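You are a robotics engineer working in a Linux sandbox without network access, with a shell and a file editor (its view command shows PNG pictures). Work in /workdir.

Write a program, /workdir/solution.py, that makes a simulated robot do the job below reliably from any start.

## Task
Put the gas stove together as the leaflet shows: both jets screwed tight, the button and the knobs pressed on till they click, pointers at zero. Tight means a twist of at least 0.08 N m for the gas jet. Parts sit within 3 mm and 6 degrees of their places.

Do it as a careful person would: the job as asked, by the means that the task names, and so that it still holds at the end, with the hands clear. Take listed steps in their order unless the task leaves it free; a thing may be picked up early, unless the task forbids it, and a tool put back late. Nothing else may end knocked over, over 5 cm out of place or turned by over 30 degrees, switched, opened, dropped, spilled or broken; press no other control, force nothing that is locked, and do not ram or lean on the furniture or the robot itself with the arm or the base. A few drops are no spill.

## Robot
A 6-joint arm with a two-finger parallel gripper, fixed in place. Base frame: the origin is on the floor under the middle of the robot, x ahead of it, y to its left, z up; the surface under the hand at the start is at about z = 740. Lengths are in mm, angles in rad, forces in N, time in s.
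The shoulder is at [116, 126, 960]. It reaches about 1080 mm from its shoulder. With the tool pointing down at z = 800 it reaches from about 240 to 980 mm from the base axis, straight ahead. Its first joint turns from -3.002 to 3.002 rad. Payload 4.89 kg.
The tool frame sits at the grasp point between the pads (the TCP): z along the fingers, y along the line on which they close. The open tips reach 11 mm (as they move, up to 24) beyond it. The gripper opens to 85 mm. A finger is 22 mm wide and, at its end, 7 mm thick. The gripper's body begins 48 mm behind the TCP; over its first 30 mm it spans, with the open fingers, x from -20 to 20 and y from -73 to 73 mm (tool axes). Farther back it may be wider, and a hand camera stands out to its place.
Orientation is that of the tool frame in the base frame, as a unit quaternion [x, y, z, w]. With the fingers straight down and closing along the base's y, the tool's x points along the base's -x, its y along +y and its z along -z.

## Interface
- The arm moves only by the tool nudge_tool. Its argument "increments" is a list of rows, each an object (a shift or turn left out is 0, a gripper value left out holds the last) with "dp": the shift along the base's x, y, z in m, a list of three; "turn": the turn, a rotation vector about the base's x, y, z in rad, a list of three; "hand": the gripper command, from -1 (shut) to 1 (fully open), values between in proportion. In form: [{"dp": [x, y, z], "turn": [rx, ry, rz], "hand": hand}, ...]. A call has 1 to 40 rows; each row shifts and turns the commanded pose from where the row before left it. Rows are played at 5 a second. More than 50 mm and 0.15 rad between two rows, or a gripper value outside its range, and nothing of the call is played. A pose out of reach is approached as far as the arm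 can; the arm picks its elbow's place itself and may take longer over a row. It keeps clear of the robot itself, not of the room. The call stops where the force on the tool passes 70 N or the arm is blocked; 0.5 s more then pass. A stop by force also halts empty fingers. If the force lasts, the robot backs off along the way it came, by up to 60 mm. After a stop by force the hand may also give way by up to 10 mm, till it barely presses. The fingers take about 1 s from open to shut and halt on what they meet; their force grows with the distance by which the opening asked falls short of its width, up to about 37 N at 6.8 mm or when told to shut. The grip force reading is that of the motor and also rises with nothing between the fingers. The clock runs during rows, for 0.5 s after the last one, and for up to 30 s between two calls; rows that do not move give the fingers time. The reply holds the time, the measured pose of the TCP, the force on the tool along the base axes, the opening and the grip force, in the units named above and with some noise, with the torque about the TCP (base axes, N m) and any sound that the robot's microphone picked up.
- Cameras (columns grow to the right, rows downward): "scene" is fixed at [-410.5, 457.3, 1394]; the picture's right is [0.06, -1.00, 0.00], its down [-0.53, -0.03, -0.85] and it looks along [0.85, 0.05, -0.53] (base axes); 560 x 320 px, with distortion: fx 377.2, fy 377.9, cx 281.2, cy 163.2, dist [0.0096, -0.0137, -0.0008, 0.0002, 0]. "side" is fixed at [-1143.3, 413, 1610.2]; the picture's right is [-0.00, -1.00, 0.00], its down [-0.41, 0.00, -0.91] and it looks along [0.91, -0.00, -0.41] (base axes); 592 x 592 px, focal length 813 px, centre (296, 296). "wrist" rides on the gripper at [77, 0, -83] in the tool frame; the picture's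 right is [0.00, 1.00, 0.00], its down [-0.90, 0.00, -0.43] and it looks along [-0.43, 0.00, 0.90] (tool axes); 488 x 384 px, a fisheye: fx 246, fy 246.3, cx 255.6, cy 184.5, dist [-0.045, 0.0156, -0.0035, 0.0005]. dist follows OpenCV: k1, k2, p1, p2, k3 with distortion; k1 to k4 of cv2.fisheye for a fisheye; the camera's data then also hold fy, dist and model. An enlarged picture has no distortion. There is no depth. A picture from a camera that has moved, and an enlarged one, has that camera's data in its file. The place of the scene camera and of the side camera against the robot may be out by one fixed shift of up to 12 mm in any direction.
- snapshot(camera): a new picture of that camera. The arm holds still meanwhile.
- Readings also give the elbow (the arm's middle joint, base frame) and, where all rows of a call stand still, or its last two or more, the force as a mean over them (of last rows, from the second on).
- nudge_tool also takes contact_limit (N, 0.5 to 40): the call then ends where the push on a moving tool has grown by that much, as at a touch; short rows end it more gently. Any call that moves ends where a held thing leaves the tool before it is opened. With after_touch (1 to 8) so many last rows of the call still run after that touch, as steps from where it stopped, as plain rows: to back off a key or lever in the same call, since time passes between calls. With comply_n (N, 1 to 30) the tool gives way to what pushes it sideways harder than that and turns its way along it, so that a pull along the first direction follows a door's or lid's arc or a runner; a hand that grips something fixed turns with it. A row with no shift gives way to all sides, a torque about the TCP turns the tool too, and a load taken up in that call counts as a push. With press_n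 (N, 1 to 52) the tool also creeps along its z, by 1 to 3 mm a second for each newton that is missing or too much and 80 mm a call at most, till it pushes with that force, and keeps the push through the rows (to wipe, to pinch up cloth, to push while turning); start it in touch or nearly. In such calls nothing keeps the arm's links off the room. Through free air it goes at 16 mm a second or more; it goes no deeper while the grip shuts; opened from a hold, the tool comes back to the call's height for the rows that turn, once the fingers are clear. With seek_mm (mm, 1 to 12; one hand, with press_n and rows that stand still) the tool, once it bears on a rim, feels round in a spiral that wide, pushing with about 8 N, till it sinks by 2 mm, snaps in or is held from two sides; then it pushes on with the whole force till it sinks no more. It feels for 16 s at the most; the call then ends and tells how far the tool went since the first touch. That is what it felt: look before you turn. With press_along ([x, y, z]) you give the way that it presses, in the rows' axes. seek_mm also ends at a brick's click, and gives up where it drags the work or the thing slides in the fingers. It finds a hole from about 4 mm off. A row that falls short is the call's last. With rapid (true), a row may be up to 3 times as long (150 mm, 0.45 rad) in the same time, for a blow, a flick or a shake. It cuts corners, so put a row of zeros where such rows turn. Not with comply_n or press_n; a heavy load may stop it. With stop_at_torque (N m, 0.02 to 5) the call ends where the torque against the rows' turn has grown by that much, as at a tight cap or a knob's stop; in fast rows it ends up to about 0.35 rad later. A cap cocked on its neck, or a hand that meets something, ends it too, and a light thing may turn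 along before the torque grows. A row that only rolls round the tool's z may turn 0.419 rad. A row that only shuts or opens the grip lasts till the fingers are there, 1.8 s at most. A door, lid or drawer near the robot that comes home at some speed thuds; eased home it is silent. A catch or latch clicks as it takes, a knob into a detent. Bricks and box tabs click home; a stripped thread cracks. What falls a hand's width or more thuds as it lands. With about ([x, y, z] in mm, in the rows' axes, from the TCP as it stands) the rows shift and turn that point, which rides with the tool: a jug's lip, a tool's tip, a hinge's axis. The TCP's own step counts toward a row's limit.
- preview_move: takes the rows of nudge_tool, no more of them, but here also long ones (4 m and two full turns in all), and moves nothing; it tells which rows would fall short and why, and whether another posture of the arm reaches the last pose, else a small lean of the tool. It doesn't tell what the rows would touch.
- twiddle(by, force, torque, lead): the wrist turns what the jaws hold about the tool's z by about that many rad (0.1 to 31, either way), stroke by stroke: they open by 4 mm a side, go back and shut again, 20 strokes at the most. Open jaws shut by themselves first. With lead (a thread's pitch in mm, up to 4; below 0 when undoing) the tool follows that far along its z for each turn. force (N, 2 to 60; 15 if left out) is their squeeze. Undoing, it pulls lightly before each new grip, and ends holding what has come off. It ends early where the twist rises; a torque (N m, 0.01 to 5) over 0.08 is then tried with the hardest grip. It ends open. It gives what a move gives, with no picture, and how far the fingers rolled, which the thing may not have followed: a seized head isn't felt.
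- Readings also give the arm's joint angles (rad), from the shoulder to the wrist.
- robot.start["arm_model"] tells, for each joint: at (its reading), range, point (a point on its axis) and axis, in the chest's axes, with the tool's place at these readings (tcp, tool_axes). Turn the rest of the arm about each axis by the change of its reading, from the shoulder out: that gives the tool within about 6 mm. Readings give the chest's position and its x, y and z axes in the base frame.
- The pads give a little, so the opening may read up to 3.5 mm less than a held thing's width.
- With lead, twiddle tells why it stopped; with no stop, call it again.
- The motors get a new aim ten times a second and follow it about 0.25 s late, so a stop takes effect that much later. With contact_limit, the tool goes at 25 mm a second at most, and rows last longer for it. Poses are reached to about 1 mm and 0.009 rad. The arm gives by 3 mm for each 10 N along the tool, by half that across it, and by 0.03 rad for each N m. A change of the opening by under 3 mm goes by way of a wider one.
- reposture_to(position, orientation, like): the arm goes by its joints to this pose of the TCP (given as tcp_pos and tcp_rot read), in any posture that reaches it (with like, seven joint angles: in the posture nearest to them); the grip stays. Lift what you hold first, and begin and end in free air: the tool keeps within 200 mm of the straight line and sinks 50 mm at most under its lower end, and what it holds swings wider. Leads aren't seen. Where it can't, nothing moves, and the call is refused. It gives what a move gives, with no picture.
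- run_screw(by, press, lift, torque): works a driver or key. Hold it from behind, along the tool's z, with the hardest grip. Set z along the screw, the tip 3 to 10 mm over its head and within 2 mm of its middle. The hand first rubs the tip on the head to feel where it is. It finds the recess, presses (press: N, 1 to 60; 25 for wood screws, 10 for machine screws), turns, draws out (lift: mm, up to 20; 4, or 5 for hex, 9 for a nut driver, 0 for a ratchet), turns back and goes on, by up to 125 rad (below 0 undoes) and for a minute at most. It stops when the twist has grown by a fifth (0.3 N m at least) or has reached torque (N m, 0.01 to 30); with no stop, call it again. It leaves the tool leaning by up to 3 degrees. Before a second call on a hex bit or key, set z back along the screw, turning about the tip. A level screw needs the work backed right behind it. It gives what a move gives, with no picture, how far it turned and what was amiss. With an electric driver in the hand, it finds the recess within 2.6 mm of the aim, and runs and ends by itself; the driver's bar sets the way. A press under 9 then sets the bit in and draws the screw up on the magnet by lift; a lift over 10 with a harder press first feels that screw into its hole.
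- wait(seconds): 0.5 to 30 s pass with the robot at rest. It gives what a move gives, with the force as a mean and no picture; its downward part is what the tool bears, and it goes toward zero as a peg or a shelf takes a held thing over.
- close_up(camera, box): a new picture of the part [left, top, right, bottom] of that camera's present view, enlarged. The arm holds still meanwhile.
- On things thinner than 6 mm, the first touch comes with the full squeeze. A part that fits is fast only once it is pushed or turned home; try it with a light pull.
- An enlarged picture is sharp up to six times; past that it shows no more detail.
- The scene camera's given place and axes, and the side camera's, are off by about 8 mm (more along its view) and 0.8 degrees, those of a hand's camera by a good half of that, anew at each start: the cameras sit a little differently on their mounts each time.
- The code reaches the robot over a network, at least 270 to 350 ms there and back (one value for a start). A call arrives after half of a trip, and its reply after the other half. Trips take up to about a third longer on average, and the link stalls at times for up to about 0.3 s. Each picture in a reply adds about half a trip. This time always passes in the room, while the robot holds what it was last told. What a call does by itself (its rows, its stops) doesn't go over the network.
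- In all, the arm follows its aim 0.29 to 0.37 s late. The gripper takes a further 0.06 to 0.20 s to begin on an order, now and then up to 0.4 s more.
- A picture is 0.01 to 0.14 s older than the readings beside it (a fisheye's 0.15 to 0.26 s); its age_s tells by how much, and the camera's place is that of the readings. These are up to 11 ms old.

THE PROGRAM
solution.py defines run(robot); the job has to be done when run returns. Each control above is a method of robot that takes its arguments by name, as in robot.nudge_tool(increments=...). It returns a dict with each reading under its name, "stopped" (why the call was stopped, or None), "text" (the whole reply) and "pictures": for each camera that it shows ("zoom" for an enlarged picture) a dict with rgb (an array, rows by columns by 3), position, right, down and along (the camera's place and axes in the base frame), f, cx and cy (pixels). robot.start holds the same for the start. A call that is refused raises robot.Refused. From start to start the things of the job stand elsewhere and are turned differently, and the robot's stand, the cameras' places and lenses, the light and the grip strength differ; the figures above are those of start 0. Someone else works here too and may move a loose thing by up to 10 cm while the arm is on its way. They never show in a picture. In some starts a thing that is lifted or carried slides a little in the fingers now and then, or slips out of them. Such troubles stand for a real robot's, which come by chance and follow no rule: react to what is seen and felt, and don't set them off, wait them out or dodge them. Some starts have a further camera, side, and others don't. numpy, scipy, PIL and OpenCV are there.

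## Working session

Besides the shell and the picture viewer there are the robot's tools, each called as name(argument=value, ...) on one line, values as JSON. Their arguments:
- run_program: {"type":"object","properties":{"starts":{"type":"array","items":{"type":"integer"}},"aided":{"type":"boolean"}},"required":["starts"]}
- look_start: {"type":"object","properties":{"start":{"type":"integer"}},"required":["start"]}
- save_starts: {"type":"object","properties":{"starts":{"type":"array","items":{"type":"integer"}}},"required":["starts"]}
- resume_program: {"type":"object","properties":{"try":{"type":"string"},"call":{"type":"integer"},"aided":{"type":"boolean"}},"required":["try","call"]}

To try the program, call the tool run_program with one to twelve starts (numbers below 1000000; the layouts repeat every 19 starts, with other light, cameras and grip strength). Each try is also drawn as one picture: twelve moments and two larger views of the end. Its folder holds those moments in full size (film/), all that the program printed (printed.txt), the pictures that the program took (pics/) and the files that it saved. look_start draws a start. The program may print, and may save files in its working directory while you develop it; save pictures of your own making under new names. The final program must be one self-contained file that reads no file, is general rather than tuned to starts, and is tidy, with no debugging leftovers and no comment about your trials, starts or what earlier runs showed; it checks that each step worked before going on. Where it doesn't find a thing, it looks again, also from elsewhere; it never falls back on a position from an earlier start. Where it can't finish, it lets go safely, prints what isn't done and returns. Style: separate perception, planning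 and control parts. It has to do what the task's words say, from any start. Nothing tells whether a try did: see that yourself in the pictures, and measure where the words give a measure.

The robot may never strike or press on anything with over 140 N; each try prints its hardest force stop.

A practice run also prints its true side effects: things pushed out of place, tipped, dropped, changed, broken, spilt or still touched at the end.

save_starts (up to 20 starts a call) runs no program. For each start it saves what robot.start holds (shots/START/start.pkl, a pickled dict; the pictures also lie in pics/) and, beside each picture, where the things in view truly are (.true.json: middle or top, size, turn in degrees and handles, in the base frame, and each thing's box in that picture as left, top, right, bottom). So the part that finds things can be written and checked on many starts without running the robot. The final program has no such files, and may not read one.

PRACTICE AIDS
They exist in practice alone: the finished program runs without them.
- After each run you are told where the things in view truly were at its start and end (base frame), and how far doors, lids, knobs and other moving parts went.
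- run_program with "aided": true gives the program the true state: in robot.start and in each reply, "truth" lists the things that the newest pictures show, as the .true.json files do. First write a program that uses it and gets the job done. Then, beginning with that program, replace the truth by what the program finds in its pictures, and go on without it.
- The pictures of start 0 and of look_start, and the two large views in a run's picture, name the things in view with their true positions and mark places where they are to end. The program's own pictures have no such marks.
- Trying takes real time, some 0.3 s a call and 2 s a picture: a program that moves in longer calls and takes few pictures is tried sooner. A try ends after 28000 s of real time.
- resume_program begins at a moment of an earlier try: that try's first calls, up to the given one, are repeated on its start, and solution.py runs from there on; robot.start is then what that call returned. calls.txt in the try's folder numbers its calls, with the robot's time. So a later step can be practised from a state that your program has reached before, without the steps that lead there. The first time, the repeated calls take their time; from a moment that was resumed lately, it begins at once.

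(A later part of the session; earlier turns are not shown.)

```bash
cd /workdir && cat src/p7_job.py
```

```text
class Job:
    """Finds the stove and its parts and does the leaflet's steps one after the other."""

    def __init__(self, robot):
        self.robot = robot
        self.arm = Arm(robot)
        self.eye = Eye(robot, self.arm)
        self.world = World(self.arm.reach)
        self.specks = None
        self.part = None        # the part in the hand, with the pose that it was taken from
        self.held = None        # its pose in the tool's frame

    # ------------------------------------------------------------ getting about

    def travel(self, goal, opening=None):
        load = None if self.part is None else part_balls(self.part.kind, self.held)
        span = max(opening or 0, self.arm.opening) if self.part is None else self.part.kind.width
        self.arm.move(*self.world.route(self.arm.aim, goal, span, load), opening=opening, settle=True)

    def roll_to(self, point, roll):
        """The yaw of the tool that puts its last joint at roll over that point."""
        return self.arm.reach.solve(shift(*point) @ DOWN).swing - roll

    # ------------------------------------------------------------ looking round

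    def spot_the_stove(self):
        """The rough pose of the stove's middle, from the scene camera or else from a sweep of the hand."""
        plan = Plan(shift(z=TABLE_GUESS + STOVE_HEIGHT), (1100, 1100), 8)
        mark, middle = spot_stove(View(self.robot.start["pictures"]["scene"]), plan)
        high = raised(self.arm.aim, TABLE_GUESS + 360 - self.arm.aim[2, 3])
        self.arm.move(high, opening=OPEN, settle=True)
        for swing in (0, 0.5, -0.5, 1, -1, 1.5, -1.5):
            if mark > 0.4:
                return middle
            self.arm.move(*[turn(z=swing * share) @ high for share in (0.5, 1)], settle=True)
            views = self.eye.whole(), View(self.robot.snapshot(camera="scene")["pictures"]["scene"])
            mark, middle = max((spot_stove(view, plan) for view in views), key=lambda found: found[0])
        raise Setback("the stove is nowhere to be seen")

    def overview(self):
        """Pictures of the whole table from high above."""
        table, views = self.world.table, []
        for near, side in ((1, -1), (1, 0), (1, 1), (0, 1), (0, 0), (0, -1)):
            target = apply(table, (150 - 350 * near, 390 * side, 0))
            place = apply(table, (30 - 270 * near, 190 * side, 440))
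            for _ in range(3):
                tool = self.eye.aimed(place, target, yaw_of(table))
                place = place + (self.arm.reach.within(tool, 30) - tool)[:3, 3]
            self.travel(self.arm.reach.within(self.eye.aimed(place, target, yaw_of(table))), OPEN)
            views += [self.eye.whole(), self.eye.close(target, 0.9 * np.linalg.norm(target - place))]
        return views

    def study_stove(self, middle):
        """Looks at the stove from many sides, to find the camera's true mount and the stove's pose."""
        pictures, tools = [], []
        for along, roll, lean_x, lean_y, distance in (
                (0, 0, -0.1, 0, 380), (-60, 0, -0.45, 0.2, 230), (60, 0, 0.1, -0.2, 230),
                (0, -1.1, 0.1, 0.3, 270), (-70, -2.2, -0.15, 0, 210), (60, -2.2, -0.45, -0.1, 300),
                (60, -0.7, -0.3, -0.35, 220), (0, 1.1, 0.1, -0.3, 320), (70, 2.2, -0.15, 0, 210),
                (-60, 1.6, -0.4, 0.3, 230)):
            target = apply(middle, (along, 0, 0))
            yaw = self.roll_to(target, roll)
            for upright in (1, 0.5, 0):
                place = target + distance * unit(apply(turn(z=yaw), (lean_x * upright, lean_y * upright, 1)))
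                tool = self.eye.aimed(place, target, yaw)
                posture = self.arm.reach.solve(tool)
                if posture.spare > 15 and posture.room > 0 and self.world.is_clear(tool, OPEN, margin=35):
                    self.travel(tool, OPEN)
                    pictures.append(self.eye.close(target, max(190, distance * 0.85)).picture)
                    tools.append(self.arm.pose)
                    break
        self.eye.mount, self.eye.bias = fit_mount(pictures, tools)
        found = calibrate([View(picture, bias=self.eye.bias) for picture in pictures], middle)
        if found is None or found[2] > 0.5:
            raise Setback("the pictures of the stove don't agree")
        self.eye.error, specks, _ = found
        middle = raised(middle, specks[0, 2] - middle[2, 3])
        stove, quality = fit_stove([self.eye.view(picture) for picture in pictures], middle)
        if quality < 0.45:
            raise Setback("the stove's sockets are not where they should be")
        self.set_stove(stove)
        self.specks = apply(inverse(stove), specks)

    def set_stove(self, stove):
        x, y, z = (stove @ STOVE_MIDDLE)[:3, 3]
        self.world.stove = stove
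        self.world.table = shift(x, y, z - STOVE_HEIGHT) @ turn(z=np.arctan2(y, x))

    def prepare(self):
        world = self.world
        middle = self.spot_the_stove()
        self.set_stove(middle @ inverse(STOVE_MIDDLE))
        views = self.overview()
        plan = Plan(middle, (320, 320), 4)
        middle = max((spot_stove(view, plan) for view in views[2::6]), key=lambda found: found[0])[1]
        self.set_stove(middle @ inverse(STOVE_MIDDLE))
        world.leaflet = find_leaflet(views, world.table)
        self.study_stove(middle)
        views = [self.eye.view(view.picture) for view in views]
        world.leaflet = find_leaflet(views, world.table) or world.leaflet
        world.rims = find_rims(views, world.table)
        self.take_stock(views)

    def take_stock(self, views):
        """Finds the parts that are still to go on."""
        world = self.world
        wanted = [kind for kind, _ in STEPS[len(world.seated):]]
        known = [part for part in world.loose if part.sure]
        world.loose = find_parts(views, world.table, world.is_free, wanted)
        for part, old in product(world.loose, known):
            if LOOKALIKE.get(part.kind) is old.kind and np.linalg.norm((part.pose - old.pose)[:2, 3]) < 6:
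                part.kind = old.kind
        world.note_racks()

    # ------------------------------------------------------------ taking a part

    def look_at(self, target, place, size):
        """An enlarged picture of the target from about that place."""
        self.travel(self.arm.reach.within(self.eye.aimed(place, target, self.roll_to(place, 0))), OPEN)
        return self.eye.close(target, size)

    def inspect(self, part, home):
        """Measures the part from close by. Tells whether it is there, and puts its kind right."""
        kind, world = part.kind, self.world
        middle, size = apply(part.pose, (0, 0, kind.height * 0.6)), kind.span + 45
        if kind in BARS:
            across = part.pose[:3, 1] * np.sign(part.pose[:3, 1] @ (world.table - part.pose)[:3, 3])
            place = middle + 150 * across + 260 * UP
            yaw = np.arctan2(*-across[1::-1])
            yaw += np.clip(wrap(self.roll_to(place, 0) - yaw), -0.8, 0.8)
            self.travel(self.arm.reach.within(self.eye.aimed(place, middle, yaw, 0.4)), OPEN)
        else:
            self.travel(raised(self.plan_grasp(part, home), HOVER), OPEN)
        kinds = (JET, BUTTON) if kind in (JET, BUTTON) else (kind,)
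        views = [self.eye.close(middle, size)]
        fits = {one: fit_standing(one, views, part.pose, 10) for one in kinds}
        if max(quality for _, quality in fits.values()) < 0.55:
            views = [self.look_at(middle, middle + 240 * UP, size)] + (views if kind in BARS else [])
            fits = {one: fit_standing(one, views, part.pose, 10) for one in kinds}
        kind = max(fits, key=lambda one: fits[one][1])
        pose, quality = fits[kind]
        if quality < 0.45:
            return False
        part.kind = BARS[int(notch_on_top(views, pose) < 0)] if kind in BARS else kind
        part.pose, part.sure = pose, True
        return True

    def find(self, kind, home):
        """A loose part of that kind, freshly measured."""
        world = self.world
        for again in range(3):
            if again:
                self.take_stock(self.overview())
            while True:
                choices = [part for part in world.loose if part.kind is kind] or \
                          [part for part in world.loose if part.kind is LOOKALIKE.get(kind) and not part.sure]
                if not choices:
                    break
                part = min(choices, key=lambda part: np.linalg.norm((part.pose - home)[:2, 3]))
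                if not self.inspect(part, home):
                    print(f"the {kind.name} is not where it was seen")
                    break
                if part.kind is kind:
                    return part
        raise Setback(f"no {kind.name} stands on the table")

    def plan_grasp(self, part, home):
        tool = self.world.grasp(part, home, self.arm.aim)
        if tool is None:
            raise Setback(f"the {part.kind.name} is out of reach")
        return tool

    def take(self, kind, home):
        arm, world = self.arm, self.world
        part = self.find(kind, home)
        tool = self.plan_grasp(part, home)
        opening, above = kind.width + 2 * SPARE, kind.height - kind.tips + 8
        arm.move(*world.route(arm.aim, raised(tool, HOVER), OPEN), raised(tool, above), opening=opening, settle=True)
        arm.align()
        if arm.lower(above, 5, 4):
            world.failed.append(tool)
            raise Setback(f"the fingers met something on their way to the {kind.name}")
        arm.grip(0)
        if not self.grips(kind):
            arm.grip(opening)
            raise Setback(f"the fingers did not shut on the {kind.name}")
        world.loose.remove(part)
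        miss = inverse(arm.pose) @ tool
        self.part = part
        self.held = shift(miss[0, 3], 0, miss[2, 3]) @ turn(y=rotvec(miss)[1]) @ inverse(tool) @ part.pose
        arm.move(raised(arm.aim, 30), step=12)

    def grips(self, kind):
        return kind.width - 4 < self.arm.width < kind.width + 2.5

    def view_of_held(self):
        kind = self.part.kind
        return self.eye.close(apply(self.arm.pose @ self.held, (0, 0, kind.height / 2)), kind.span + 25)

    def check_hold(self):
        """Measures how the part lies in the fingers."""
        kind = self.part.kind
        if not self.grips(kind):
            raise Setback(f"the {kind.name} has slipped out of the fingers")
        held, quality = fit_held(kind, self.view_of_held(), self.arm.pose, self.held)
        if kind not in BARS and quality > 0.3:
            self.held = held

    def let_go(self):
        """Opens the fingers without a push on the part, and rises."""
        arm, kind = self.arm, self.part.kind
        arm.ease()
        arm.grip(kind.width + 2 * SPARE)
        self.part = None
        arm.move(raised(arm.aim, kind.height - kind.tips + 6), step=8)

    def set_down(self):
        """Stands the held part on the table, or a bar in its rack."""
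        kind, world = self.part.kind, self.world
        spot = self.part.pose
        if kind not in BARS:
            spot = world.free_spot(kind)
            spot = spot @ turn(z=world.seating(kind, self.held, spot, stances=24)[1])
        self.travel(raised(spot @ inverse(self.held), 40))
        self.insert(spot)
        world.loose.append(Part(kind, spot, sure=True))
        self.let_go()

    # ------------------------------------------------------------ putting it on

    def check_stove(self):
        """Makes sure that the stove has stayed in its place, or follows it."""
        ahead = apply(self.arm.pose, (60, 0, 40))
        stove = follow_stove(self.eye.close(ahead, 200), self.world.stove, self.specks)
        if stove is not None:
            self.set_stove(stove)

    def feet(self, home):
        """Where the two ends of the held part's underside are, in the frame of its home."""
        ends = np.outer((-1, 1), (self.part.kind.half_length, 0, 0))
        return apply(inverse(home) @ self.arm.pose @ self.held, ends)

    def height_over(self, home):
        return self.feet(home)[:, 2].max()

    def insert(self, home, pitch=0.0):
        """Lowers the held part into its home, pitched at first if asked, and lets it find its way in."""
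        arm, kind = self.arm, self.part.kind

        def at(height, share=1.0):
            return home @ shift(z=height) @ turn(y=pitch * share) @ inverse(self.held)

        dip = kind.half_length * abs(pitch)
        top, low = kind.lead + 4 + dip, max(5, dip + 0.5)
        arm.move(at(top), step=20, settle=True)
        arm.align()
        arm.play([at(height) for height in np.arange(top - 1.5, low, -1.5)]
                 + [at(low * share, share) for share in np.linspace(1, 0, 6)] + [at(-1.2, 0), at(-2.5, 0)],
                 contact_limit=3)
        if self.height_over(home) > 1.2:
            arm.press(4, comply_n=1 if kind in BARS else 2)
        feet = self.feet(home)
        if np.ptp(feet[:, 2]) > 1.5 and feet[:, 2].min() < 2:
            pivot, slope = home @ shift(*min(feet, key=lambda foot: foot[2])), unit(feet[1] - feet[0])[2]
            arm.press(4, [pivot @ turn(y=slope * share) @ inverse(pivot) @ arm.aim for share in np.linspace(0, 1, 8)],
                      comply_n=1)

    def seat(self, home):
        """Puts a part that only rests in its place into it. Tells whether it went home."""
        kind, pitch = self.part.kind, 0.0
        if kind is UPPER_BAR:
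            view = self.eye.close(apply(home, (0, 0, 60)), 190)
            pitch = fit_lean(view, home @ turn(z=np.pi / 2))[0] @ home[:3, 0] / 78
        self.insert(home, pitch)
        if self.height_over(home) > 1.5:
            self.arm.press(8, **(dict(comply_n=1) if kind in BARS else dict(seek_mm=3)))
        return self.height_over(home) < 2

    def click(self, home):
        """Presses a knob or the button onto its spindle. Tells whether it clicked."""
        arm = self.arm
        arm.sounds.clear()
        self.insert(home)
        for force in (12, 15, 22):
            if any("snap" in sound or "click" in sound for sound in arm.sounds):
                return True
            arm.press(force, **(dict(seek_mm=3) if self.height_over(home) > 4 and force > 12 else dict(comply_n=3)))
        return any("snap" in sound or "click" in sound for sound in arm.sounds)

    def screw(self, home):
        """Starts the jet's thread without letting go, then turns it stroke by stroke. Tells whether it took."""
        arm = self.arm
        self.insert(home)
        if self.height_over(home) > 5.5:
            arm.press(6, seek_mm=2)
        if self.height_over(home) > 5.5:
            return False
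        axis = shift(*(arm.pose @ self.held)[:3, 3])
        room = ROLL_LIMIT - arm.reach.solve(arm.pose).roll
        arm.press(4, [axis @ turn(z=-angle) @ inverse(axis) @ arm.aim for angle in np.arange(0.14, room, 0.14)])
        arm.ease()
        arm.grip(JET.width + 8)
        centred = home @ grip_on(JET, self.roll_to(home[:3, 3], 0) - yaw_of(home), 0, 0, 0)
        arm.move(raised(centred, (arm.pose - centred)[2, 3]), settle=True)
        arm.align()
        for _ in range(4):
            arm.twiddle(by=31, force=20, torque=0.14, lead=1.0)
            if "torque asked" in arm.stop:
                return True
        raise Setback("the gas jet does not get tight")

    def mount(self, kind, place):
        """Does one step of the leaflet."""
        arm, world = self.arm, self.world
        self.take(kind, world.home(kind, place))
        for _ in range(2):
            yaw = world.seating(kind, self.held, world.home(kind, place), roll=-2.6 if kind is JET else None)[1]
            stance = place @ turn(z=yaw)
            self.travel(raised(world.home(kind, stance) @ inverse(self.held), kind.lead + 30))
            self.check_stove()
            self.check_hold()
            if {JET: self.screw, KNOB: self.click, BUTTON: self.click}.get(kind, self.seat)(world.home(kind, stance)):
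                break
        else:
            raise Setback(f"the {kind.name} does not go home")
        self.let_go()
        home = world.home(kind, place)
        arm.move(arm.reach.within(raised(arm.aim, 60), 8), opening=OPEN, settle=True)
        fit_seated(kind, self.eye.close(apply(home, (0, 0, kind.height / 2)), kind.span + 40), home)
        world.seated.append((kind, place))
        world.failed.clear()

    # ------------------------------------------------------------ the whole job

    def recover(self):
        """Gets the hand free after a setback."""
        arm = self.arm
        if self.part is not None and not self.grips(self.part.kind):
            self.part = None
        arm.move(arm.reach.within(raised(arm.aim, 50), 8), step=15)
        if self.part is not None:
            self.set_down()

    def persist(self, step, *arguments):
        """Tries a step until it works. Tells whether it did."""
        for attempt in range(TRIES):
            try:
                if attempt:
                    self.recover()
                step(*arguments)
                return True
            except (Setback, self.robot.Refused) as setback:
                print(setback)
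        return False

    def withdraw(self):
        self.recover()
        self.arm.move(self.arm.reach.within(raised(self.arm.aim, max(0, TABLE_GUESS + 330 - self.arm.aim[2, 3]))))

    def run(self):
        if self.persist(self.prepare):
            for kind, place in STEPS:
                if not self.persist(self.mount, kind, place):
                    break
        self.persist(self.withdraw)
        missing = [kind.name for kind, _ in STEPS[len(self.world.seated):]]
        print("not done: " + ", ".join(missing) if missing else "the stove is put together")


def run(robot):
    Job(robot).run()
```

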